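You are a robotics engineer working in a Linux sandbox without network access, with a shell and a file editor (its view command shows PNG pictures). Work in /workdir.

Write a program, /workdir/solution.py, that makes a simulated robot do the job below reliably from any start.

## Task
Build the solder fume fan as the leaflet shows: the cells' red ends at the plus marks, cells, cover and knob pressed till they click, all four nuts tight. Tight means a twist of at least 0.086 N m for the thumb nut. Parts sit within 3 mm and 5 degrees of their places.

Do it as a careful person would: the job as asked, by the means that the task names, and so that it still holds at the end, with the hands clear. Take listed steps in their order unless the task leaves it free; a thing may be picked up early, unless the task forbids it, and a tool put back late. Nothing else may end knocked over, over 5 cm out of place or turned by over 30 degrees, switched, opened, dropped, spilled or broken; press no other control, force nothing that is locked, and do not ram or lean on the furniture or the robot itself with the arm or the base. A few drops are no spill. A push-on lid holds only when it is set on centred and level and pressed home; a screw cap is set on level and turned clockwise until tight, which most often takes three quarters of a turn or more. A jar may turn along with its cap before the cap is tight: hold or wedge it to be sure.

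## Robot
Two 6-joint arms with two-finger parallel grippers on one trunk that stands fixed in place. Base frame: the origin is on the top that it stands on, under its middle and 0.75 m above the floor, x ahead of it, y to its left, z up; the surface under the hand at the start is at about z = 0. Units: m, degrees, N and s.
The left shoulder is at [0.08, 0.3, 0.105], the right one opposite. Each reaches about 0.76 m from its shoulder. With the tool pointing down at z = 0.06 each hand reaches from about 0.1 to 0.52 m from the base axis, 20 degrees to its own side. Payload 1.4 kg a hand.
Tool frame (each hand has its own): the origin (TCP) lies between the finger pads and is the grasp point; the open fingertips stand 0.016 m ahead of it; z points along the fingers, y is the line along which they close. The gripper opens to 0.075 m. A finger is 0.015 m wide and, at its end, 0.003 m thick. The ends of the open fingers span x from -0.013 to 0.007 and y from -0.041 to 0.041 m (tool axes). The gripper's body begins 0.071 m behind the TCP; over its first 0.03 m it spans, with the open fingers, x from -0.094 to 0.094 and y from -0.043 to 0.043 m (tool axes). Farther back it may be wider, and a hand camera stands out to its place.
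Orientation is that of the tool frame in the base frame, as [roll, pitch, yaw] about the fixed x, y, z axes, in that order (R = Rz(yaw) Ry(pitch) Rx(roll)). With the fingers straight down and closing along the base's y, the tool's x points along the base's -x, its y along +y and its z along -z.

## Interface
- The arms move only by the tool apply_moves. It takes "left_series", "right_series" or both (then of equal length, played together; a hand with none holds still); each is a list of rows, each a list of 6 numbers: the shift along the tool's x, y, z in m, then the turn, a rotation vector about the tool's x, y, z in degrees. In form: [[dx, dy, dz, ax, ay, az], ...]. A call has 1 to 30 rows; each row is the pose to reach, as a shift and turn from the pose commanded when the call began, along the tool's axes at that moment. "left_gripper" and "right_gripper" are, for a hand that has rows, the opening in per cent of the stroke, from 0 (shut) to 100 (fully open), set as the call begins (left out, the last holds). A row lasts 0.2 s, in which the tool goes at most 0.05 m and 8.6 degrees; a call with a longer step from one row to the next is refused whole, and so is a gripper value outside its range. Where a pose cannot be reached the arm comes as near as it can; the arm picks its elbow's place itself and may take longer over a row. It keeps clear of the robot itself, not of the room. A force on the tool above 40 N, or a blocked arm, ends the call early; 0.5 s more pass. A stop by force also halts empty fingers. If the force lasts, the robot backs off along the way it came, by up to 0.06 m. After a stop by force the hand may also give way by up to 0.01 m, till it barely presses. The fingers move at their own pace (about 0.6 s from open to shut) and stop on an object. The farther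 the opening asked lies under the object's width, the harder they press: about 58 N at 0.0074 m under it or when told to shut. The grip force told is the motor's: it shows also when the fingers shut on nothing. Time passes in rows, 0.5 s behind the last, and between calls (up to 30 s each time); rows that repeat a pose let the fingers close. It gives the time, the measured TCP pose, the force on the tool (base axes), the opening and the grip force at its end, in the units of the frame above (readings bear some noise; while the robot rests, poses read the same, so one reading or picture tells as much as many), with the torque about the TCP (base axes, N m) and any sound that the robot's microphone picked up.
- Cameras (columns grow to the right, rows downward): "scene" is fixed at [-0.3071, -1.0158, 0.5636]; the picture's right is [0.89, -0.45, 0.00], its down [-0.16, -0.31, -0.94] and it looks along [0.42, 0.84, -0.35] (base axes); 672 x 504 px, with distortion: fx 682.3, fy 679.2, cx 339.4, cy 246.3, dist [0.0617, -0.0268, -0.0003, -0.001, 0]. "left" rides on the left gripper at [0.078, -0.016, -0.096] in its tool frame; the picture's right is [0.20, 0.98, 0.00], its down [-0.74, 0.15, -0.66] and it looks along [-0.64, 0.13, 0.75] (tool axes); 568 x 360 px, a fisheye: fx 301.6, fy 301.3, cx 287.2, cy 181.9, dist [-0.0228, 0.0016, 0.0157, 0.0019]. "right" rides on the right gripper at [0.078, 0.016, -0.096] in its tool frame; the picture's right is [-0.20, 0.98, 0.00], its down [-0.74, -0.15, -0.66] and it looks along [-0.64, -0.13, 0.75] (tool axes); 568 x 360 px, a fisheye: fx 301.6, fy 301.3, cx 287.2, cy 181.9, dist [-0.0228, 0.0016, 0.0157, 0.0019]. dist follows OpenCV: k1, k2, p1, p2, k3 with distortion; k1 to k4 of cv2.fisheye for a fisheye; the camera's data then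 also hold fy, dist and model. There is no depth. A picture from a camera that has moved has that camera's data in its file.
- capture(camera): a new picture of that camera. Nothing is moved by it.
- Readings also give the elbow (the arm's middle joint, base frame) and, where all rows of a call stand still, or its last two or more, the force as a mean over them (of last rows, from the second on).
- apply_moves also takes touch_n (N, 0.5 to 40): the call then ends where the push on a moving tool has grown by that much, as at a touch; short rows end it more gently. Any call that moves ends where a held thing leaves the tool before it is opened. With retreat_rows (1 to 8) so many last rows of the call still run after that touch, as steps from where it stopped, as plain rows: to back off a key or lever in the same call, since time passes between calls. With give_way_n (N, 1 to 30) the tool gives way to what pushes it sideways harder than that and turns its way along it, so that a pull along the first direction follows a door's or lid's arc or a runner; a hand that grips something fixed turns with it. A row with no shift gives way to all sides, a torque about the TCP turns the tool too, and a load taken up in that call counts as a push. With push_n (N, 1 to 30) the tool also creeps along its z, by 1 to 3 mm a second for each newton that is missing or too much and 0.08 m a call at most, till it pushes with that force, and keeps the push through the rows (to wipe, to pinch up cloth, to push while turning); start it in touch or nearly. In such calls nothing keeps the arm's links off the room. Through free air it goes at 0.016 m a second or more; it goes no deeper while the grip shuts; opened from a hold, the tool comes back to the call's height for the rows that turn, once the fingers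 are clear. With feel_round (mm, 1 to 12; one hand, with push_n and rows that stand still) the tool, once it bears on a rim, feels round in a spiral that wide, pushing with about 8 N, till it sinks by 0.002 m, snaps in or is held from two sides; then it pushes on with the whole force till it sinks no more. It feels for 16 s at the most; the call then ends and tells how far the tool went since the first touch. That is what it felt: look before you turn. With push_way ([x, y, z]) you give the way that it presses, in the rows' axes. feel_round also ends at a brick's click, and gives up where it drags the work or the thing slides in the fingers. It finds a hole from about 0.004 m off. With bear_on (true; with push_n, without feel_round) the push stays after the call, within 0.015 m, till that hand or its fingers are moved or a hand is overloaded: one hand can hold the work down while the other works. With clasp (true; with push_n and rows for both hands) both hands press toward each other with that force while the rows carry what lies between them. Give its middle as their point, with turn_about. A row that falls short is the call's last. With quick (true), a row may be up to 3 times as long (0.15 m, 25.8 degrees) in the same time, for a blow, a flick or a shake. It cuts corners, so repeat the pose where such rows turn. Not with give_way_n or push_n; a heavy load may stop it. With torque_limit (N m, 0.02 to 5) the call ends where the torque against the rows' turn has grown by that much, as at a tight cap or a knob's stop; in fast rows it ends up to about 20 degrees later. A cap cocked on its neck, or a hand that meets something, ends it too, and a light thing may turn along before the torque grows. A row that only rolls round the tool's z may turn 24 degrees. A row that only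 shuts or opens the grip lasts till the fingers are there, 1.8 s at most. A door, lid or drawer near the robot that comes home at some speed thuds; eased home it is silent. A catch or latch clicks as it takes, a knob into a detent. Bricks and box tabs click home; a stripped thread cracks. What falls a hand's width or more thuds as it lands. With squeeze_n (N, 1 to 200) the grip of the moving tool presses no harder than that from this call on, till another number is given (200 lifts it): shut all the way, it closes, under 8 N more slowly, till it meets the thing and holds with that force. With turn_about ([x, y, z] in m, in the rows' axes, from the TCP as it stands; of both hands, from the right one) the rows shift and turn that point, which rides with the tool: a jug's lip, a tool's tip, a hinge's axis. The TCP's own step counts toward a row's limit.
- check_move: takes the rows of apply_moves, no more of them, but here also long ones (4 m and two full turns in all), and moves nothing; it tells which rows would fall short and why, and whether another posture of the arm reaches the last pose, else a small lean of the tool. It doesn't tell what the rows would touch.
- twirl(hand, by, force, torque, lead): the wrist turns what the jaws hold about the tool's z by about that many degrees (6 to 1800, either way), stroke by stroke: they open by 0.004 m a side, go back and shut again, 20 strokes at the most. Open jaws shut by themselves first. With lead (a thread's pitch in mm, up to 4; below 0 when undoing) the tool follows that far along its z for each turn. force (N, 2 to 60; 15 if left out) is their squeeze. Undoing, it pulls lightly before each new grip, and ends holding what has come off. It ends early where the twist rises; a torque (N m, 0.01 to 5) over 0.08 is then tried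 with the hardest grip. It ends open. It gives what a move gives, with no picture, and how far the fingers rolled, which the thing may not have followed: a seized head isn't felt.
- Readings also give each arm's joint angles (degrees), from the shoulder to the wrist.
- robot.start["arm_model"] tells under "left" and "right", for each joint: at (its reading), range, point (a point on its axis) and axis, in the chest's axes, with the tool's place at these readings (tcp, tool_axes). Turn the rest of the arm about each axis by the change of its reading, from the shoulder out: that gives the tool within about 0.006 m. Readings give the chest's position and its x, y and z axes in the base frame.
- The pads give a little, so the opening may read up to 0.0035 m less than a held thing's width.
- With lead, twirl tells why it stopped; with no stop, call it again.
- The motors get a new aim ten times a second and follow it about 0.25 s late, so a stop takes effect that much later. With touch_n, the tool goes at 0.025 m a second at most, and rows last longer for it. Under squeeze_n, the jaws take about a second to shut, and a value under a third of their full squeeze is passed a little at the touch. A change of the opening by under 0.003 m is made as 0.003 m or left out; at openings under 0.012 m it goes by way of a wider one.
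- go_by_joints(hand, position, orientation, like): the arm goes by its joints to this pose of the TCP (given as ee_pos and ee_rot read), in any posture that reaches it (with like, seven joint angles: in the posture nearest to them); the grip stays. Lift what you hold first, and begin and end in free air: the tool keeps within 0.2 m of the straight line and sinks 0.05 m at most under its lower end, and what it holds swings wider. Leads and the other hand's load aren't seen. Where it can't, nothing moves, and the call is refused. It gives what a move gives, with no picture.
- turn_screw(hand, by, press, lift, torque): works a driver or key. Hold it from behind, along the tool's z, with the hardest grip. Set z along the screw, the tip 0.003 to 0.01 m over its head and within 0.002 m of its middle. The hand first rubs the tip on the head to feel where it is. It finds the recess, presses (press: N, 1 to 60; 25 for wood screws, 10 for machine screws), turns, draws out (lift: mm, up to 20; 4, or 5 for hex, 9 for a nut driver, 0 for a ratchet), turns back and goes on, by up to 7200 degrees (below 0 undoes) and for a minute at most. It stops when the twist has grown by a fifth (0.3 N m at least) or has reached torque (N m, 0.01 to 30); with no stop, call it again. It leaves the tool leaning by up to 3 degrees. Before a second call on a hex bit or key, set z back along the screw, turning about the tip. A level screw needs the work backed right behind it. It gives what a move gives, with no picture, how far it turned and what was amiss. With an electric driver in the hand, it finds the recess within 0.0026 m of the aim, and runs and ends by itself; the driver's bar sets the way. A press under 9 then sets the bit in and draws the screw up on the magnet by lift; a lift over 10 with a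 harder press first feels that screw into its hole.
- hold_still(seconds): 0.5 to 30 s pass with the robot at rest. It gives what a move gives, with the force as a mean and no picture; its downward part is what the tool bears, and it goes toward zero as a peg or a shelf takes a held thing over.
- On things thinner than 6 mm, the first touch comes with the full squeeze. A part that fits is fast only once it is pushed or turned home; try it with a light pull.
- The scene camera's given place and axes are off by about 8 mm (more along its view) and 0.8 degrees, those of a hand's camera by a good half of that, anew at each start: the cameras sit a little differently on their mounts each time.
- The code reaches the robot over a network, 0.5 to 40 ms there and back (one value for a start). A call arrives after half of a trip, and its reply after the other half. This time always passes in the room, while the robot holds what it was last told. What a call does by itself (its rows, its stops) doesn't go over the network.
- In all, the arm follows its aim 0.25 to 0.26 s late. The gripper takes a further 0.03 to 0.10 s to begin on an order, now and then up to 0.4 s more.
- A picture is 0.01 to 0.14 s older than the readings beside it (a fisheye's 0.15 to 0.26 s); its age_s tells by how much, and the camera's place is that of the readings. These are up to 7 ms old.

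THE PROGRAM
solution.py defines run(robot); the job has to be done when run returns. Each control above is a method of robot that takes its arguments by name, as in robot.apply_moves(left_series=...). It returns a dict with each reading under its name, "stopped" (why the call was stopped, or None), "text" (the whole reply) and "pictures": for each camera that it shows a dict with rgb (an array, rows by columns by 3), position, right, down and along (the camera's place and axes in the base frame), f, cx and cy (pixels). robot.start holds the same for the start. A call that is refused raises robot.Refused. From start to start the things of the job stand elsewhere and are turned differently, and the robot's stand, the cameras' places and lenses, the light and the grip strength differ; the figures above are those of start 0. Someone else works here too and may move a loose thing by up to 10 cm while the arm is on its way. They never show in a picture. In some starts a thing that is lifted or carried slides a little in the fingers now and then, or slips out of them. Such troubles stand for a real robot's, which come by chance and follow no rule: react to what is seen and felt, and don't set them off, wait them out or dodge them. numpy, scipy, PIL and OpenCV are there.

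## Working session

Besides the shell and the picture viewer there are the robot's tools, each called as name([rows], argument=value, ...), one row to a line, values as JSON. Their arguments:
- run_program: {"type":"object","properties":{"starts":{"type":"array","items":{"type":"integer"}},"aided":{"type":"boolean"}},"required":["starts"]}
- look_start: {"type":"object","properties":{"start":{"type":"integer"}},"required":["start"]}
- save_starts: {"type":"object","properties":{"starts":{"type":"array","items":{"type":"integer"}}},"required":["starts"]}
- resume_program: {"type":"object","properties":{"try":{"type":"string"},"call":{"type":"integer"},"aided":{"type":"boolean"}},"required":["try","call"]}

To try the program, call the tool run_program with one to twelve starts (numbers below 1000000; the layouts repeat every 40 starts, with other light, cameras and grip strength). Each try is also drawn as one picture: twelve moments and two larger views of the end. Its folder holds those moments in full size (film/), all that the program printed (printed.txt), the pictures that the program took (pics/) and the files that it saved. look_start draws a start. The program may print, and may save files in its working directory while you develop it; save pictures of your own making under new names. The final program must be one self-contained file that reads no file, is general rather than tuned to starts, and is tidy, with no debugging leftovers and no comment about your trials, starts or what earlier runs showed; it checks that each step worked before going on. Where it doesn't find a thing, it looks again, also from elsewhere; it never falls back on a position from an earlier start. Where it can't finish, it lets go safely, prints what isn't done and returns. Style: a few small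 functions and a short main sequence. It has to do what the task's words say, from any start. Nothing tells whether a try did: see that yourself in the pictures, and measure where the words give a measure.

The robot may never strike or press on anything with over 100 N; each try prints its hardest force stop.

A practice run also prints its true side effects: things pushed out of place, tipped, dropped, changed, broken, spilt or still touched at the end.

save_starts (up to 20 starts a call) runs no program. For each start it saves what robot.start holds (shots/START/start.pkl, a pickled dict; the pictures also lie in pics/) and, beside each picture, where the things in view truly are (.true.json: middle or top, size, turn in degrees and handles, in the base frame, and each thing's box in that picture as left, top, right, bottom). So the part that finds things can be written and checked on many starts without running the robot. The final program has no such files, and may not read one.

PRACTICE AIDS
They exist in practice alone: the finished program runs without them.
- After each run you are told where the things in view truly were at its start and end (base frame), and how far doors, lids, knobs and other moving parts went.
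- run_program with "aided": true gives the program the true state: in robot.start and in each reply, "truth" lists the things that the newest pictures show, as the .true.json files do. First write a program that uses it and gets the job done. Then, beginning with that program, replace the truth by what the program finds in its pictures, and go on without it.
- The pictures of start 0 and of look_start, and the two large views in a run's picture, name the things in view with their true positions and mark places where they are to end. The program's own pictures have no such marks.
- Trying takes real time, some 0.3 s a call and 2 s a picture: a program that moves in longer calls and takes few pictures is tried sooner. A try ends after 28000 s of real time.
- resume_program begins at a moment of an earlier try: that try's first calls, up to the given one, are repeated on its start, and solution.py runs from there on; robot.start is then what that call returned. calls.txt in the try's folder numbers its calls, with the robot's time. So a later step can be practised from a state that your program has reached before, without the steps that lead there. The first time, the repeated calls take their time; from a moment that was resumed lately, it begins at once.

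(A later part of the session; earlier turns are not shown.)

```bash
cd /workdir; cat src/g_bench.py
```

```text
# ---------------------------------------------------------------- the bench

KIT = {'cover': 1, 'fan': 1, 'frame': 1, 'guard': 1, 'cell': 2, 'filter': 1, 'nut': 4, 'knob': 1, 'spacer': 4}
LEVELS = {'guard': (13, 0), 'cell': (14, 9)}  # heights of a part's origin on the tray and on the table
LOOKOUTS = [  # x, y toward the arm's side, z, heading toward the other side, lean
    (.30, .30, .14, 0, 0), (.34, .16, .14, 20, 5), (.28, .04, .135, 10, 10), (.17, .15, .15, -15, 0),
    (.18, .20, .16, 75, 0), (.14, .12, .14, 120, 0), (.30, .10, .135, 130, 0), (.29, .32, .15, 105, 0)]
FAR_LOOKOUTS = [(-.09, .17, .125, -85, 12), (-.09, .31, .14, -70, 0)]  # behind bulky things; x counts from the leaflets
FULLY_OPEN, FAINT = 0.075, 0.42
MAP_CELL = 3 * MM


def lookouts(arm, table, swivel=0.0, origin=0.0):
    return [pointing_down((origin + x, arm.sign * y, z), arm.sign * (swivel - heading), lean) for x, y, z, heading, lean in table]


class Bench:
    """The arms, the parts and what is known of them."""

    def __init__(self, robot):
        self.belief = Belief()
        self.arms = [Arm(robot, side, self.belief) for side in ('left', 'right')]
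        self.base, self.trunk, self.sighting = Thing(self.belief, 'base'), Thing(self.belief, 'trunk'), Frame(self.belief)
        self.things = [self.base, self.trunk] + [Thing(self.belief, kind) for kind, count in KIT.items() for _ in range(count)]
        self.case = Thing(self.belief, 'case')
        self.first_doubts = np.diag(self.belief.P).copy()
        self.view, self.blocked = None, []
        self.clutter, self.seen = np.zeros((2, *field_grid(MAP_CELL, 0).shape[:2]))
        self.far = FIELD[1, 0]  # the leaflets lean back from somewhere beyond this x

    def known(self):
        return [thing for thing in (*self.things, self.case)
                if thing.known and (not isinstance(thing.parent, Thing) or thing.parent.known)]

    def held(self, arm):
        return next((thing for thing in self.known() if thing.parent is arm.tool), None)

    def aloft(self, arm, T, gap):
        """The pose at travelling height from which a hand goes down to T."""
        return arm.eased(Obstacles([self.trunk]).way_up(arm, T, gap)[1](T, max(TRAVEL_HEIGHT - T[2, 3], 0)))

    def routes(self, arm, T, gap):
        """Ways over to T at travelling height, those first that keep clear of the robot's own body."""
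        trunk, tight = Obstacles([self.trunk]), []
        ends = self.aloft(arm, arm.tool.T, gap), self.aloft(arm, T, gap)
        for least_x, least_y in ((-1, -1), (0.14, -1), (-1, 0.16), (0.2, -1), (0.25, -1)):
            out = [pose((max(E[0, 3], least_x), arm.sign * max(arm.sign * E[1, 3], least_y), E[2, 3]), E[:3, :3]) for E in ends]
            route = np.clip([arm.tool.angles_for(E) for E in (*out, ends[1])], LOWEST + 1, HIGHEST - 1)
            if not np.isnan(route).any():
                room = np.array([trunk.clearances(arm, arm.tool.pose_at(q), gap).min() for q in joint_path([arm.aim, *route])])
                if room.min() > 0.012:
                    yield route
                else:
                    tight.append((np.exp(-room / (3 * MM)).max() + 0.01 * len(tight), route))
        yield from (route for _, route in sorted(tight, key=lambda option: option[0]))

    def travel(self, arm, T, gap=None):
        """Rises, swings over and comes down to T. The fingers move only once the hand is up."""
        widest = round(max(arm.tool.gap, gap or 0), 2)
        with contextlib.suppress(OutOfReach):
            if (above := self.aloft(arm, arm.tool.T, widest))[2, 3] > arm.tool.T[2, 3] + 5 * MM:
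                arm.glide(above, rest=0)
        for route in itertools.islice(self.routes(arm, T, widest), 3):
            with contextlib.suppress(OutOfReach):
                arm.swing([*route, arm.tool.angles_for(T)], gap=gap)
                return arm.settle()
        raise OutOfReach('no way leads to a pose')

    def park(self, arm):
        if not arm.parked:
            self.travel(arm, pointing_down((0.27, 0.37 * arm.sign, 0.16), 15 * arm.sign))
            arm.parked = True

    def bring(self, arm, T, gap=None):
        """Takes a hand to T, or as near as it gets, with the other arm out of the way."""
        self.park(self.arms[arm is self.arms[0]])
        self.travel(arm, arm.eased(T), gap)

    def observe(self, view, wanted, **options):
        return observe(self.belief, view, self.known(), wanted, **options)

    def look(self, arm):
        """Takes a picture and learns from all that shows in it."""
        self.view = arm.view()
        self.observe(self.view, self.known(), least=FAINT)
        self.map_clutter(self.view)

    def map_clutter(self, view):
        """Adds a picture to the map of how little each place looks like bare table, known things apart."""
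        grid, eye = field_grid(MAP_CELL, 0), view.T[:3, 3]
        shades, weight = view.shades_at(grid)
        shown, covered = weight > 0.05, np.zeros(weight.shape, np.uint8)
        rays = (grid[shown] - eye) / np.linalg.norm(grid[shown] - eye, axis=1, keepdims=True)
        covered[shown] = cast([piece for thing in self.known() for piece in thing.pieces() if not piece[0].painted], eye, rays)[1] >= 0
        weight = weight * shown * (1 - cv2.dilate(covered, np.ones((3, 3))))
        self.seen += weight
        self.clutter += weight * (1 - likeness(shades, 'table') - self.clutter) / (self.seen + 0.03)

    def sight(self, arm, doubts):
        """Looks at things that may have strayed by the given variances, or by more. Gives those that don't show."""
        for thing, variances in doubts.items():
            thing.loosen(variances)
        self.look(arm)
        scores = {thing: self.showing(thing) for thing in doubts}
        for thing, widening in itertools.product(doubts, (10, 60)):
            if scores[thing] < 0.6:
                before = self.belief.saved()
                thing.loosen(doubts[thing] * widening)
                self.observe(self.view, self.family(thing), least=FAINT)
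                if self.showing(thing) > max(scores[thing] + 0.12, 0.5):
                    scores[thing] = self.showing(thing)
                else:
                    self.belief.x, self.belief.P = before
        return [thing for thing in doubts if scores[thing] <= FAINT]

    def family(self, thing):
        return [other for other in self.known() if thing in (other, other.parent)]

    def showing(self, thing):
        """The share of a thing's edges, or of a large part on it, that the last picture showed."""
        return max(share for other, (share, size) in self.view.scores.items()
                   if other is thing or size > 40 and getattr(other, 'parent', None) is thing)

    def fit_mount(self, views):
        """Finds how the camera sits on the hand from the fingers, which stay sharp in the mean picture."""
        mean = copy.copy(views[0])
        mean.rgb = np.mean([view.rgb for view in views], axis=0)
        for widest in (40, 25, 12):
            fit_view(self.belief, mean, [], [], widest)
        for view in views:
            self.observe(view, [], widest=4)

    def fit_base(self, views):
        """Finds the base in the pictures of an arm whose errors are not yet known."""
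        belief, base, was_known = self.belief, self.base, self.base.known
        sightings = sorted([(*candidates('base', [view], 1, 0)[0], view) for view in views], key=lambda s: -s[0])
        for _, T, view in sightings:
            before = belief.saved()
            if not was_known:
                base.put(None, T, lying(50, 30))
            now = view.tool.q, view.tool.play, view.tool.gap
            view.tool.arrive(*view.readings)
            self.sighting.put(view.tool.camera, inverse(view.T) @ T, np.zeros(6))
            J, miss = base.jacobian() - self.sighting.jacobian(), twist_between(base.T, self.sighting.T)
            step, belief.P = belief.weigh(J, 1 / spread(5, 5, 1e3, 1e3, 1e3, 4), miss)
            belief.x += step
            found = self.observe(view, [base], least=0.7)
            view.tool.arrive(*now)
            if found and view.scores[base][1] > 100:
                return [self.observe(other, [base], least=0.65) for _, _, other in sightings]
            belief.x, belief.P, base.known = *before, was_known
        raise Setback('the base was not found')

    def adopt(self, thing, T, views, parent=None, shift=2.5, least=0.55):
        """Checks a place where a thing may lie against the pictures that show it best."""
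        before = *self.belief.saved(), thing.parent, thing.anchor
        thing.put(parent, T, lying(shift, 5, 1.5 if thing.kind in LEVELS else 0.15))
        weights = np.array([view.shades_at(thing.T[None, None, :3, 3])[1].item() for view in views])
        best = [views[k] for k in np.argsort(-weights)[:3] if weights[k] > max(0.25 * weights.max(), 0.05)]
        agreeing = [view for view in best if thing in self.observe(view, self.family(thing), least=least)]
        if 2 * len(agreeing) > len(best) and not thing.mistaken(agreeing[0]):
            return True
        self.belief.x, self.belief.P, thing.parent, thing.anchor, thing.known = *before, False
        return False

    def vacant(self, T):
        """Whether a part can lie at this place: short of the leaflets, not behind a pillar and not inside another thing."""
        x, y = (T - self.trunk.T)[:2, 3]
        return T[0, 3] < self.far + 0.04 and (x > 0.095 or abs(y) < 0.2) and all(
            solid.distance(act(inverse(place), T[None, :3, 3] + 2 * MM * UP)).min() > 3 * MM
            for thing in self.known() for solid, place in thing.pieces())

    def leads(self, thing, views):
        """The free places in these pictures that look most like a thing. The base is told by its cover once that is on."""
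        if thing is self.base:
            mark = next((other for other in self.things if other.kind == 'cover' and other.parent is thing), thing)
            offset = inverse(mark.T) @ thing.T
            return [T @ flat_pose((0, 0, 0), yaw) @ offset for _, T in candidates(mark.kind, views, 3, -offset[2, 3] / MM) for yaw in (0, 180)
                    if T[0, 3] < self.far]
        found = [c for level in LEVELS.get(thing.kind, (0,)) for c in candidates(thing.kind, views, 24, level)]
        return [T for score, T in sorted(found, key=lambda c: -c[0]) if score > 0.16 and self.vacant(T)][:6]

    def seek(self, thing, views):
        """Looks in these pictures for a thing whose place is not known."""
        if thing is self.trunk:
            guesses = sorted(itertools.product(np.arange(-2, 3) * 0.012, repeat=2), key=np.linalg.norm)
            return any(self.adopt(thing, pose((*guess, 0)), views, shift=6, least=0.7) for guess in guesses)
        return any(self.adopt(thing, T, views) for T in self.leads(thing, views))

    def take_stock(self, views):
        """Calibrates both arms and finds the parts, from pictures of the whole table."""
        for arm in self.arms:
            own = [view for view in views if view.tool is arm.tool]
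            self.fit_mount(own)
            self.fit_base(own)
        for _ in range(2):
            for thing in self.things:
                if not thing.known:
                    self.seek(thing, views)
            for view in views:
                self.observe(view, self.known())
            self.belief.P = np.diag(self.first_doubts)
            for thing in self.known():
                thing.put(None, flat_pose(thing.T[:3, 3] * (1, 1, thing.kind in LEVELS), yaw_of(thing.T)),
                          lying(10, 5 * (thing is not self.trunk), 1.5 if thing.kind in LEVELS else 0.15))
            for view in views:
                self.observe(view, self.known(), widest=4)
        if not self.trunk.known:
            self.trunk.put(None, pose(), np.zeros(6))
        self.far = max(act(T, solid.points)[:, 0].max() for thing in self.known() for solid, T in thing.pieces())
        score, T = candidates('case', views, 1, 0)[0]
        if score > 0.33:
            self.case.put(None, T, np.zeros(6))
        for view in views:
            self.map_clutter(view)

    def footprints(self, things):
        """A map of where these things stand."""
        covered = np.zeros(field_grid(MAP_CELL, 0).shape[:2], np.uint8)
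        for solid, T in [piece for thing in things for piece in thing.pieces()]:
            outline = cv2.convexHull(np.round((act(T, solid.points)[:, :2] - FIELD[0]) / MAP_CELL).astype(np.int32)[:, ::-1].copy())
            cv2.fillConvexPoly(covered, outline, 1)
        return covered > 0

    def survey(self):
        """Pictures of the whole table."""
        views = []
        for arm in self.arms:
            for T in lookouts(arm, LOOKOUTS):
                self.travel(arm, arm.eased(T))
                views.append(arm.view())
            self.park(arm)
        return views

    def inspect(self, thing, parent, anchor, heading):
        """Looks steeply down on a place, toward that heading if an arm can. Tells whether the thing is there or near by."""
        planner, place = Planner(self, thing), (parent.T @ anchor if parent else anchor)[:2, 3]
        stations = [(arm, backed(pointing_down((*place, 0), heading + swivel, lean) @ pose((0.03, 0, 0)), 0.125),
                     abs(swivel) / 120 + lean / 15)
                    for arm in self.arms for swivel in range(-180, 180, 30) for lean in (0, 15, 30)]
        arm, T, _ = min(stations, key=lambda s: planner.cost(s[0], s[1], FULLY_OPEN, 0) + s[2])
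        self.look_from(arm, T)
        guesses = [(parent, anchor)] + [(None, T) for T in self.leads(thing, [self.view]) if np.linalg.norm(T[:2, 3] - place) < 0.11]
        return any(self.adopt(thing, T, [self.view], parent, 3 + 3 * (thing is self.base), 0.6) for parent, T in guesses)

    def look_from(self, arm, T):
        self.bring(arm, T, None if self.held(arm) else FULLY_OPEN)
        self.look(arm)

    def follow(self, thing, T, view):
        """Checks a lead from above. A part that is hard to find may lie under something and show only from the side."""
        ray, elusive = (T - view.T)[:3, 3], thing.searches > 1 or not thing.anchor[:2, 3].any()
        if (self.inspect(thing, None, T, np.degrees(np.arctan2(ray[1], ray[0])))
                or elusive and np.linalg.norm(ray) < 0.35 and self.adopt(thing, T, [view], None, 3, 0.62)):
            thing.peephole = view.T[:3, 3] if elusive else None
        return thing.known

    def find(self, thing):
        """Looks for a thing where it was thought to be, then from ever farther around, and closely at all that looks like it."""
        thing.known, thing.searches, thing.peephole = False, thing.searches + 1, None
        last, checked = thing.T[:3, 3], []
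        stations = [(arm, T) for arm in self.arms for table, origin in ((LOOKOUTS, 0), (FAR_LOOKOUTS, self.far))
                    for T in lookouts(arm, table, 12 * np.sin(thing.searches), origin)]
        stations.sort(key=lambda s: np.linalg.norm(s[1][:2, 3] - 0.08 * s[1][:2, 0] - last[:2]) + 0.1 * s[0].parked)
        with contextlib.suppress(OutOfReach):
            if last.any() and self.inspect(thing, thing.parent, thing.local, 70 * thing.searches):
                return
        for arm, station in stations:
            with contextlib.suppress(OutOfReach):
                self.look_from(arm, station)
                view = self.view
                for T in self.leads(thing, [view])[:2]:
                    if all(np.linalg.norm(T[:3, 3] - other) > 0.025 for other in checked):
                        checked.append(T[:3, 3])
                        if self.follow(thing, T, view):
                            return
        raise Fruitless(f'the {thing.kind} was not found')
```

```bash
cd /workdir; cat src/h_plan.py
```

```text
# ---------------------------------------------------------------- choosing grips

GRIPS = {  # width, height of the fingertips over the part's origin, step between headings, opening to each side
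    'cell': (18, -4, 180, 4), 'cover': (58, 11, 180, 6), 'knob': (16.5, 4, 15, 4), 'spacer': (12.8, 2, 15, 3.5),
    'fan': (60, 12, 90, 6), 'frame': (60, 3.5, 90, 6), 'filter': (39, 5, 90, 5), 'guard': (60, 0, 90, 6),
    'nut': (16.9, 3.5, 15, 4)}
LEANS = (0, 10, 20, 30, -10, -20, -30)
BODY = [block(98, 88, -101, -62, 'finger', (-44, 0)), block(58, 58, -190, -101, 'finger', (-44, 0)),
        block(80, 44, -124, -90, 'finger', (22, 0))]
CAMERA_BOX = block(44, 44, -145, -88, 'finger', (86, 0), 10)


def open_gap(kind):
    return (GRIPS[kind][0] + 2 * GRIPS[kind][3]) * MM


def grip_pose(kind, heading, lean, tilt=0):
    """A tool pose in a part's frame. With a tilt, one fingertip is lower than the other."""
    tips = pose((GRIPS[kind][1] + 0.08 * abs(lean) + 0.08 * abs(tilt)) * MM * UP, turn(2, heading) @ turn(0, tilt))
    return tips @ pointing_down((0, 0, 0), 0, lean) @ pose(-FINGER_TIP * MM * UP)


def symmetric_turns(kind):
    return [flat_pose((0, 0, 0), yaw) for yaw in range(0, 360, SYMMETRY[kind] or GRIPS[kind][2])]


@functools.cache
def hand_points(arm, gap):
    """Points on the edges of a hand, in the tool frame, and its pieces."""
    pieces = hand_pieces(np.eye(4), gap)[:-1] + [(solid, np.eye(4)) for solid in BODY] + [(CAMERA_BOX, pose((0, -0.018 * arm.sign, 0)))]
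    return np.concatenate([act(T, solid.points[::1 if solid.centre[2] > -0.01 else 4]) for solid, T in pieces]), pieces


def pillar_room(arm, T, gap):
    """How far a hand stays, by its readings, outside the envelope that the controller keeps round a pillar, its foot and the upper arm."""
    joints, _, read = arm_chain(arm.tool.angles_for(T))
    points, lens = hand_points(arm, gap)[0], act(read, np.array([0.09, -0.02 * arm.sign, -0.136]))
    x, y, z = act(arm.pillar @ read, points[points[:, 0] < 0.01]).T
    x, y = x - 0.06, abs(y) - 0.3
    pillar = np.linalg.norm([x, y, z - np.clip(z, 0.038, 0.108)], axis=0).min() - 0.061
    foot = np.linalg.norm(np.maximum([abs(x) - 0.036, abs(y) - 0.1, z - 0.052], 0), axis=0).min() - 0.009
    upper_arm = np.linalg.norm(np.linspace(joints[1], joints[2], 20) - lens, axis=1).min() - 0.063
    return np.nan_to_num(np.min([pillar, foot, upper_arm, np.linalg.norm(np.maximum(lens, (-1, -1, 0))) - 0.087]), nan=1)


class Obstacles:
    """Things that the hand has to keep clear of, as far as they rise over a floor."""

    def __init__(self, things, floor=0.0):
        pieces = [(solid, thing.T, 4 * MM * (thing.kind == 'trunk')) for thing in things
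                  for solid in SOLIDS[thing.kind] + KEEP_OUT * (thing.kind == 'trunk')]
        self.pieces = [(solid, inverse(T), act(T, solid.points[::1 + len(solid.points) // 150]), act(T, solid.centre), margin)
                       for solid, T, margin in pieces if not solid.painted and act(T, solid.points)[:, 2].max() > floor]

    def clearances(self, arm, T, gap):
        """The distances from a hand to the pillars and to the pieces near it."""
        points, own = hand_points(arm, gap)
        points, back = act(T, points), inverse(T)

        def from_hand(places):
            return np.min([solid.distance(act(back, places) - place[:3, 3]) for solid, place in own], 0)

        away = from_hand(np.array([piece[3] for piece in self.pieces]))
        return np.array([min(solid.distance(act(into, points)).min(), from_hand(theirs).min()) - margin
                         for (solid, into, theirs, _, margin), far in zip(self.pieces, away) if far < solid.radius + 0.015]
                        + [pillar_room(arm, T, gap) + 2 * MM])

    def way_up(self, arm, T, gap, roofed=False):
        """The room on a hand's way up from T, and that way: straight, or back along the fingers where that is less tight."""
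        def room(way):
            try:
                heights = np.linspace(0, max(TRAVEL_HEIGHT - T[2, 3], 0), 4)[1:]
                return min(self.clearances(arm, arm.eased(way(T, z)), gap).min() for z in heights)
            except OutOfReach:
                return -0.02

        straight = min(room(raised) if T[0, 3] < 0.22 else 1, 5 * MM if roofed else 1)
        return (straight, raised) if straight > 8 * MM or straight >= (back := room(backed)) else (back, backed)


class Planner:
    """Rates hand poses by the room that the joints and the things around leave them."""

    def __init__(self, bench, moved, floor=0.0):
        self.bench, self.kind, self.peephole = bench, moved.kind, None if floor else moved.peephole
        self.obstacles = Obstacles([thing for thing in bench.known() if thing is not moved], floor)
        self.trunk = Obstacles([bench.trunk])
        self.screens = [thing.pieces()[0] for thing in bench.known()
                        if thing is bench.case or thing.parent is bench.base and thing is not moved]

    def hidden(self, arm, T):
        """The share of the space between the fingertips that the case or the fitted parts hide from the hand's camera."""
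        eye, marks = (T @ arm.tool.camera.local)[:3, 3], act(T, np.array([(0, -6, 9), (0, 6, 9), (-6, 0, 9), (6, 0, 9)]) * MM)
        far = np.linalg.norm(marks - eye, axis=1)
        return (cast(self.screens, eye, (marks - eye) / far[:, None])[0] < far).mean()

    def astray(self, arm, T):
        """How far the camera of a hand that comes down to T is from the side where a half-hidden part showed."""
        if self.peephole is None:
            return 0
        rays = np.array([self.peephole, (backed(T, 0.03) @ arm.tool.camera.local)[:3, 3]]) - T[:3, 3]
        return 1 - rays[0] @ rays[1] / np.linalg.norm(rays, axis=1).prod()

    def cluttered(self, arm, T, points):
        """How much of a hand's low parts, and of its camera's line of sight, lies over things that are not known."""
        points = np.r_[points, np.linspace(act(T, FINGER_TIP * MM * UP), (T @ arm.tool.camera.local)[:3, 3], 120)]
        cells = np.clip((points[:, :2] - FIELD[0]) / MAP_CELL + 0.5, 0, np.subtract(self.bench.clutter.shape, 1)).astype(int)
        lowness = np.exp(-points[:, 2] / 0.02) * (self.kind not in LEVELS)
        return lowness @ self.bench.clutter[tuple(cells.T)] ** 2 / (lowness.sum() + 5)

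    def cost(self, arm, T, gap, rise):
        """What speaks against a hand pose that is reached from above."""
        angles = [arm.tool.angles_for(E) for E in (T, raised(T, rise))]
        room = min(map(arm.tool.room, angles))
        if room < 1.5:
            return np.inf
        points = act(T, hand_points(arm, gap)[0])
        to_leaflet = (self.bench.far + 0.55 * points[:, 2] - points[:, 0]).min()
        clearances = np.r_[self.obstacles.clearances(arm, T, gap), self.trunk.way_up(arm, T, gap)[0] + 3 * MM]
        cost = (4 / room + (angles[0][5] / 120) ** 2 + np.exp((angles[0][2] - 143) / 4) + np.exp(-to_leaflet / 0.02)
                + 6 * np.exp(-clearances / (2.5 * MM)).sum() + 3 * self.hidden(arm, T) + 25 * self.astray(arm, T)
                + 12 * self.cluttered(arm, T, points))
        return cost + (cost + 4) * sum(np.exp(-rows_apart(T, B, 0.005) ** 2 / 8) for B in self.bench.blocked)

    def ratings(self, place, gap, rise):
        """For each arm and each kind of grip on a part at this place: the least cost, and that grip."""
        rated = {}
        for tilt in (0, 10, -10, 20, -20):
            for arm, lean, heading in itertools.product(self.bench.arms, LEANS, range(0, 360, GRIPS[self.kind][2])):
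                G, key = grip_pose(self.kind, heading, lean, tilt), (arm, lean, heading % (SYMMETRY[self.kind] or 1))
                cost = self.cost(arm, place @ G, gap, rise) + (lean / 21) ** 2 + 0.5 * abs(tilt)
                if key not in rated or cost < rated[key][0]:
                    rated[key] = cost, G
            if SYMMETRY[self.kind] or place[2, 3] > 0.01 or min(cost for cost, _ in rated.values()) < 10:
                break  # only a round part in a tight corner of the table is worth a tilt
        return rated

    def spots(self, thing, count=3):
        """Places on the table with room for a part."""
        bench, grid = self.bench, field_grid(MAP_CELL, LEVELS.get(thing.kind, (0,))[-1] * MM)
        taken = (bench.clutter > 0.45) | bench.footprints([other for other in bench.known() if other is not thing])
        room = cv2.distanceTransform(1 - taken.astype(np.uint8), cv2.DIST_L2, 3) * MAP_CELL
        score = np.minimum(room - max(solid.radius for solid in SOLIDS[thing.kind]), 0.025)
        score -= 0.12 * np.hypot(grid[..., 0] - 0.26, 0.6 * grid[..., 1])
        for _ in range(count):
            spot = grid[np.unravel_index(score.argmax(), score.shape)]
            score[np.linalg.norm(grid - spot, axis=-1) < 0.07] = -1
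            yield spot
```

```bash
cd /workdir; cat src/i_job.py
```

```text
# ---------------------------------------------------------------- taking and leaving parts

class Step:
    """A kind of part, its seat on the base, and how high over the seat it first touches."""

    def __init__(self, kind, at, height, entry):
        self.kind, self.seat, self.entry = kind, pose(np.r_[at, height] * MM), entry * MM
        self.floor = (height + (entry if kind == 'filter' else 0) + 2.5) * MM  # the fingers stay over this
        self.part, self.clicked, self.done = None, False, False


SOFT_GRIPS = {'spacer': 0.0092, 'filter': 0.036}  # openings that hold these without squashing them
REGRIP_COST = 2.5


def sliding(arm):
    """The covariance for a held part, which may slide down between the pads or turn there."""
    down = np.r_[arm.tool.T[2, :3] * 1.5 * MM, 0, 0, 0]
    return np.diag(spread(0.25, 0.1, 0.25, 0.1, 1.5, 0.1)) + np.outer(down, down)


def holds(arm, kind):
    return arm.clasps() and -3.6 < arm.tool.gap / MM - GRIPS[kind][0] < 0.4 + 4 * abs(arm.tool.T[2, 1])


def head_room(kind):
    """How far a hand must rise from its grip till the fingertips are over the part."""
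    return max(solid.points[:, 2].max() for solid in SOLIDS[kind]) - GRIPS[kind][1] * MM + 4 * MM


def snug_gap(kind):
    return (GRIPS[kind][0] + 5) * MM


def require(bench, arm, doubts):
    """Looks at some things. One that doesn't show, and isn't felt in the hand, has to be found again."""
    for thing in bench.sight(arm, doubts):
        if thing.parent is not arm.tool or not holds(arm, thing.kind):
            thing.known = thing.parent is arm.tool
            raise Setback(f'the {thing.kind} is not where it should be')


def seat_ratings(bench, thing, step):
    return Planner(bench, thing, step.floor).ratings(bench.base.T @ step.seat, snug_gap(step.kind), step.entry + 8 * MM)


def choose_grip(bench, parts, step):
    """The part, arm and grip that serve a step best, and the least cost that any grip has at the seat."""
    seats = seat_ratings(bench, parts[0], step)
    ideal = min(cost for cost, _ in seats.values())
    options = [(cost + min(seats[key][0], ideal + REGRIP_COST + 0.5), thing, key[0], G) for thing in parts
               for key, (cost, G) in Planner(bench, thing).ratings(thing.T, open_gap(step.kind), head_room(step.kind)).items()]
    cost, thing, arm, G = min(options, key=lambda option: option[0])
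    if cost == np.inf:
        raise Setback(f'the {step.kind} or its seat is out of reach')
    return thing, arm, G, ideal


def approach(bench, arm, thing, G):
    """Brings the open fingers down round a part. They leave the height of its top only once they are in line with it."""
    kind, trim = thing.kind, np.array([0, 0, -MM, 0, 0, 0])
    height, over = head_room(kind), Obstacles([bench.trunk]).way_up(arm, thing.T @ G, open_gap(kind), thing.peephole is not None)[1]
    bench.bring(arm, over(thing.T @ G, height + 0.026), open_gap(kind))
    require(bench, arm, {thing: pushed(1.5, 1)})
    for ease in np.linspace(0, 1, 8):
        with contextlib.suppress(OutOfReach):
            arm.glide(nudged(over(thing.T @ G, height), trim), shift=0.012)
        trim = np.clip(trim + 0.6 * (arm.lag() * (1, 1, 1, 0, 0, 0) - trim), -8 * MM, 8 * MM)
        require(bench, arm, {thing: pushed(0.7, 0.5)})
        miss = twist_between(arm.tool.T, thing.T @ G)
        across, above = abs(miss[:3] @ arm.tool.T[:3, 1]) / MM, -miss[2] / MM
        along = np.sqrt(max(miss[:2] @ miss[:2] / MM ** 2 - across ** 2, 0))
        if not height and across < 1.5 + ease and along < 1.3 + 2.5 * ease and -1.2 - ease < above < 2.2:
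            return
        if height and above > height / MM + 9:
            break
        height = 0 if across < (1.5 if height else 3) + ease and (height or above < 6) else head_room(kind)
    raise Setback(f'the fingers did not get down round the {kind}')


def shut_on(arm, kind):
    """Grips a part. A spacer that resists more than it should is askew or has its hole squashed, and is taken anew."""
    for attempt in range(5):
        arm.grip(SOFT_GRIPS.get(kind, 0), rows=5)
        if kind != 'spacer' or arm.squeeze < 14.5 + 1.5 * attempt:
            return holds(arm, kind)
        arm.grip(snug_gap(kind))
    return False


def pick(bench, arm, thing, G):
    """Grips a part and lifts it a little. The fingers square and centre it as they shut."""
    bench.blocked.append(thing.T @ G)
    approach(bench, arm, thing, G)
    if not shut_on(arm, thing.kind):
        raise Setback(f'the fingers did not get hold of the {thing.kind}')
    place = thing.parent, thing.local
    H = inverse(arm.tool.T) @ thing.T
    if SYMMETRY[thing.kind]:
        k = np.abs(H[1, :3]).argmax()
        H[:3, :3] = Rotation.align_vectors([(0, 1, 0)], [H[:3, k] * np.sign(H[1, k])])[0].as_matrix() @ H[:3, :3]
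    H[1, 3] = -H[1, 2] * 6 * MM
    thing.put(arm.tool, H, spread(0.5, 0.25, 0.4, 0.4, 1, 0.4))
    if bench.sight(arm, {thing: spread(0.7, 0.1, 0.1, 0.1, 1.5, 0.1)}) and thing.kind == 'spacer':
        thing.put(*place, lying(2, 0))
        raise Setback('the spacer does not show between the fingers')
    with contextlib.suppress(OutOfReach):
        arm.glide(arm.eased(raised(arm.tool.T, 0.012) if thing.peephole is None else backed(arm.tool.T, 0.04)), rest=1)
    thing.searches, thing.peephole = 0, None
    if not holds(arm, thing.kind):
        raise Setback(f'the {thing.kind} has slipped')
    bench.blocked.pop()


def let_go(arm, thing, parent, place, variances):
    """Opens the fingers a little and draws them straight up, clear of the rods."""
    arm.grip(snug_gap(thing.kind))
    thing.put(parent, place, variances)
    arm.glide(arm.eased(raised(arm.tool.T, max(0.095 - arm.tool.T[2, 3], 0.02))))


def put_aside(bench, arm, thing, step):
    """Sets a held part down on the bare table, turned so that a good grip for its seat can be had."""
    kind, planner, options = thing.kind, Planner(bench, thing), []
    seats = seat_ratings(bench, thing, step)
    for spot, yaw in itertools.product(planner.spots(thing), range(0, SYMMETRY[kind] or 1, 30)):
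        place = flat_pose(spot, yaw)
        onward = min(cost + seats[key][0] for key, (cost, _) in planner.ratings(place, open_gap(kind), head_room(kind)).items())
        options += [(min(onward, 50) + planner.cost(arm, place @ S @ inverse(thing.local), snug_gap(kind), 0.02), place @ S)
                    for S in symmetric_turns(kind)]
    place = min(options, key=lambda option: option[0])[1]
    bench.bring(arm, raised(place @ inverse(thing.local), 0.02))
    bench.sight(arm, {thing: sliding(arm)})
    arm.glide(arm.eased(raised(place @ inverse(thing.local), -3 * MM)), shift=0.008)
    let_go(arm, thing, None, flat_pose((*thing.T[:2, 3], place[2, 3]), yaw_of(thing.T)), lying(1.5, 3))


# ---------------------------------------------------------------- fitting parts

CLICKING = ('cell', 'cover', 'knob')
ENTERED = {'nut': 1.1, 'filter': 1.8}  # mm; a thread, or the fingers on the frame's rim, let these sink only a little


class Fitting:
    """Guides a held part onto its seat."""

    def __init__(self, bench, arm, step, ideal):
        self.bench, self.arm, self.step, self.thing, self.trim = bench, arm, step, step.part, np.zeros(6)
        self.dither = pose()
        planner, grip = Planner(bench, self.thing, step.floor), inverse(self.thing.local)
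        cost, self.seat = min(((planner.cost(arm, bench.base.T @ step.seat @ S @ grip, snug_gap(step.kind), step.entry + 8 * MM),
                                step.seat @ S) for S in symmetric_turns(step.kind)), key=lambda option: option[0])
        if cost > ideal + REGRIP_COST or abs(grip[2, 1]) > 0.1:
            raise Setback(f'the {step.kind} needs another grip')
        arm.sounds = ''

    def hand(self):
        """The hand's pose with the part on its seat."""
        return self.bench.base.T @ self.seat @ self.dither @ inverse(self.thing.local)

    def height(self):
        return self.thing.T[2, 3] - (self.bench.base.T @ self.seat)[2, 3]

    def move(self, *heights, shift=0.005):
        self.arm.glide(*(nudged(raised(self.hand(), height), self.trim) for height in heights), shift=shift)
        if not holds(self.arm, self.step.kind):
            raise Setback(f'the {self.step.kind} has slipped')

    def enter(self):
        """Hovers over the seat, lines the part up by sight and lowers it till it has gone in, trying ever farther around."""
        bench, arm, thing, entry = self.bench, self.arm, self.thing, self.step.entry
        guided, doubts, touches = thing.kind in ('cell', 'cover'), {bench.base: pushed(0.5, 0.3)}, 0
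        bench.bring(arm, raised(self.hand(), entry + 0.02))
        require(bench, arm, {thing: sliding(arm), bench.base: pushed(1, 0.5)})
        for attempt in range(16):
            self.move(entry + 8 * MM, entry + MM)
            require(bench, arm, doubts)
            miss = twist_between(arm.tool.T, self.hand()) * (1, 1, 0, 0, 0, bool(SYMMETRY[thing.kind]))
            self.trim += 0.55 * miss
            if np.linalg.norm(miss * (1, 1, 1, 1, 1, 0.035)) < (1.3 if guided else 0.7 + 0.05 * attempt) * MM:
                self.move(entry - 7 * MM)
                if guided or self.height() < entry - ENTERED.get(thing.kind, 2.5) * MM:
                    return
                if thing.kind != 'filter':  # the touch may have shifted it; the filter shows too badly here to tell
                    doubts[thing] = sliding(arm) / 4
                touches += 1
                self.dither = pose(turn(2, 137.5 * touches)[:, 0] * 0.45 * np.sqrt(touches) * MM)
        raise Setback(f'the {thing.kind} did not go in')

    def press_home(self):
        """Lowers the part onto its seat, and presses one that clicks till it does."""
        kind, entry = self.step.kind, self.step.entry
        for height in np.linspace(entry - 7 * MM, -4 * MM, int(entry / 0.025) + 2)[1:]:
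            self.move(height, shift=0.006)
        forces = [7, 12, 17, 22, 27, 32] if kind in CLICKING else [5, 9, 13]
        while not self.clicked() and (kind in CLICKING or self.height() > 2.5 * MM):
            if not forces:
                raise Setback(f'the {kind} did not go home')
            self.arm.bear_down(nudged(self.hand(), self.trim), self.thing.local[:3, 3], forces.pop(0))
        self.move(self.height() - 2 * MM, shift=0.008)

    def clicked(self):
        return 'snap' in self.arm.sounds

    def lower(self):
        """The filter drops into its pocket, a nut gets its first turn, and all else is taken right down."""
        if self.thing.kind == 'filter':
            self.move(6 * MM)
        elif self.thing.kind == 'nut':
            G = flat_pose((0, 0, 0), yaw_of(self.bench.base.T @ self.seat)) @ inverse(self.thing.local)
            Wrench(self.bench, self.arm, self.step, G).stroke()
        else:
            self.press_home()

    def finish(self):
        """Brings the part home, lets go and looks at it. Only a part that cannot be fast yet is ever lifted off again."""
        bench, thing, doubt = self.bench, self.thing, spread(0.5, 0.5, 1, 1, 1, 1)
        try:
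            self.lower()
        except Setback:
            if self.arm.clasps() and not self.clicked() and thing.kind != 'nut':
                raise
        self.step.clicked = self.clicked()
        if thing.kind == 'nut':
            return let_go(self.arm, thing, bench.base, raised(self.seat, FREE_THREAD), np.zeros(6))
        let_go(self.arm, thing, bench.base, self.seat, doubt)
        require(bench, self.arm, {bench.base: pushed(1, 0.5)} | ({} if self.step.clicked else {thing: doubt}))


def seated(bench, step):
    """Whether a step's part has clicked, is on its thread, or has been seen on its seat."""
    if step.kind in CLICKING:
        return step.clicked
    if not (step.part and step.part.known and step.part.parent is bench.base):
        return False
    T, period = inverse(step.seat) @ step.part.local, SYMMETRY[step.kind] or 1e-3
    misses = np.array([np.linalg.norm(T[:2, 3]) / (2.8 * MM), T[2, 3] / (2.5 * MM), tilt_of(T) / 4.5,
                       ((yaw_of(T) + period / 2) % period - period / 2) / 4.5])
    return step.kind == 'nut' or abs(misses).max() < (3 if step.kind == 'filter' else 1)  # black on black shows badly


# ---------------------------------------------------------------- tightening nuts

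TIGHT = 0.14  # N m, with a margin over the 0.086 asked for
PITCH, FREE_THREAD, WRENCH_GAP = 0.7 * MM, 4 * MM, 29 * MM


class Wrench:
    """Turns a nut on its rod, stroke by stroke, with the whole hand going round the rod."""

    def __init__(self, bench, arm, step, G):
        self.bench, self.arm, self.step, self.G, self.angle = bench, arm, step, G, 0.0

    def hand(self, angle, press=0.0):
        rod = self.bench.base.T @ self.step.seat
        return flat_pose((*rod[:2, 3], self.step.part.T[2, 3] - press), angle) @ self.G

    def height(self):
        return self.step.part.T[2, 3] - (self.bench.base.T @ self.step.seat)[2, 3]

    def limit(self, way):
        """The angle at which a turn clockwise (-1) or back (1) runs out of room."""
        trunk = Obstacles([self.bench.trunk])
        for angle in self.angle + way * np.arange(0, 300, 5):
            T = self.hand(angle + 5 * way)
            if self.arm.tool.room(self.arm.tool.angles_for(T)) < 3 or trunk.clearances(self.arm, T, WRENCH_GAP).min() < 5 * MM:
                break
        return angle

    def sweep(self, way, pace, press=0.0, wait=0, **options):
        """Turns as far as there is room, by pace degrees a row. Tells whether the torque limit ended it."""
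        end = self.limit(way)
        angles = np.r_[[self.angle] * wait, self.angle + (end - self.angle) * eased_steps(abs(end - self.angle) / pace), end, end]
        stopped = self.arm.send([self.arm.tool.angles_for(self.hand(angle, press)) for angle in angles], quick=True, **options)
        self.angle = (yaw_of(self.arm.tool.T @ inverse(self.G)) - end + 30) % 360 + end - 30 if stopped else end
        return stopped

    def stroke(self):
        """One turn clockwise, slower near the seat. Gives the angle turned, and whether the nut's twist ended it."""
        start = self.angle
        stopped = self.sweep(-1, 15 if self.height() > 0.8 * MM else 10, 2.5 * MM, torque_limit=TIGHT)
        return start - self.angle, stopped


def widest_wrench(bench, step):
    """The arm, wound back round a nut, that can make the longest strokes."""
    options = []
    for arm, heading in itertools.product(bench.arms, range(0, 360, 60)):
        wrench = Wrench(bench, arm, step, raised(grip_pose('nut', heading, 0), MM))
        wrench.angle = end = wrench.limit(-1)
        wrench.angle = wrench.limit(1)
        options.append((wrench.angle - end - 25 * arm.parked, wrench))
    return max(options, key=lambda option: option[0])[1]


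def tighten(bench, step):
    """Screws a nut down till it resists with enough twist right at the start of a stroke."""
    wrench, nut, turned = widest_wrench(bench, step), step.part, 0
    arm, drift = wrench.arm, {bench.base: pushed(1, 1)}
    bench.bring(arm, raised(wrench.hand(wrench.angle), 0.03), WRENCH_GAP)
    require(bench, arm, drift)
    arm.glide(wrench.hand(wrench.angle), shift=0.01)
    while turned < 1.7 * 360 * FREE_THREAD / PITCH:
        require(bench, arm, drift)
        arm.send([arm.tool.angles_for(wrench.hand(wrench.angle))] * 4, gap=0)
        if not holds(arm, 'nut'):
            nut.known = False
            raise Setback('a nut is not on its rod')
        angle, stopped = wrench.stroke()
        turned += max(angle, 60)
        nut.put(bench.base, raised(step.seat, max(wrench.height() - PITCH * angle / 360, 0) * (not stopped)), np.zeros(6))
        if stopped and angle < 50:
            arm.grip(WRENCH_GAP)
            return arm.glide(arm.eased(raised(arm.tool.T, 0.025)))
        wrench.sweep(1, 20, wait=3, gap=WRENCH_GAP)
    raise Fruitless('a nut does not come tight')


# ---------------------------------------------------------------- the job

def leaflet():
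    return ([Step('cell', HOLDER + bay, 27, 12) for bay in BAYS] + [Step('cover', HOLDER, 16, 20), Step('knob', SHAFT, 18, 9.6)]
            + [Step('spacer', STACK + hole, 16, 57) for hole in HOLES]
            + [Step('fan', STACK, 25, 48), Step('frame', STACK, 50, 23), Step('filter', STACK, 52, 10), Step('guard', STACK, 62, 11)]
            + [Step('nut', STACK + hole, 67.4, 5.6) for hole in HOLES])


def empty_hands(bench, step):
    """Lets go of what has not been lifted, puts a held part aside, or notes that it has been dropped."""
    for arm in bench.arms:
        if arm.clasps() and not bench.held(arm):
            arm.grip(arm.tool.gap + 8 * MM)
    if not bench.base.known:
        bench.find(bench.base)
    for arm in bench.arms:
        thing = bench.held(arm)
        if thing and arm.clasps():
            put_aside(bench, arm, thing, step)
        elif thing:
            thing.put(None, flat_pose(thing.T[:3, 3] * (1, 1, 0)), np.zeros(6))
            thing.known = False


def mount(bench, step, parts):
    """Fetches the handiest of some parts, or the one that sits badly, and puts it on its seat."""
    step.part, arm, G, ideal = choose_grip(bench, [thing for thing in parts if thing.parent] or parts, step)
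    pick(bench, arm, step.part, G)
    fitting = Fitting(bench, arm, step, ideal)
    fitting.enter()
    fitting.finish()


def try_step(bench, step, parts):
    empty_hands(bench, step)
    for thing in sorted(parts, key=lambda thing: thing is not step.part):
        if not thing.known and (thing is step.part or not any(other.known for other in parts)):
            with contextlib.suppress(Fruitless):
                bench.find(thing)
    parts = [thing for thing in parts if thing.known]
    if not parts:
        raise Fruitless(f'no {step.kind} was found')
    if not seated(bench, step):
        mount(bench, step, parts)
    if not seated(bench, step):
        raise Setback(f'the {step.kind} is not on its seat')
    if step.kind == 'nut':
        tighten(bench, step)


def carry_out(bench, step, steps):
    """Does a step, trying again after setbacks."""
    step.done, patience = False, 12
    parts = [thing for thing in bench.things if thing.kind == step.kind and not any(s.done and s.part is thing for s in steps)]
    while patience > 0:
        try:
            try_step(bench, step, parts)
            step.done = True
            return
        except Setback as setback:
            print(f'Setback: {setback}.')
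            patience -= setback.cost
    empty_hands(bench, step)
    raise Setback(f'the {step.kind} could not be fitted')


def run(robot):
    bench, steps = Bench(robot), leaflet()
    try:
        bench.take_stock(bench.survey())
        for step in steps + steps[-4:]:  # the nuts are tried a second time once all are on
            carry_out(bench, step, steps)
    except Setback as setback:
        print(f'Giving up: {setback}.')
    for arm in bench.arms:
        with contextlib.suppress(Setback):
            bench.park(arm)
    undone = [step.kind for step in steps if not step.done]
    print('Not done: ' + ', '.join(undone) + '.' if undone else 'The fume fan is built.')
```

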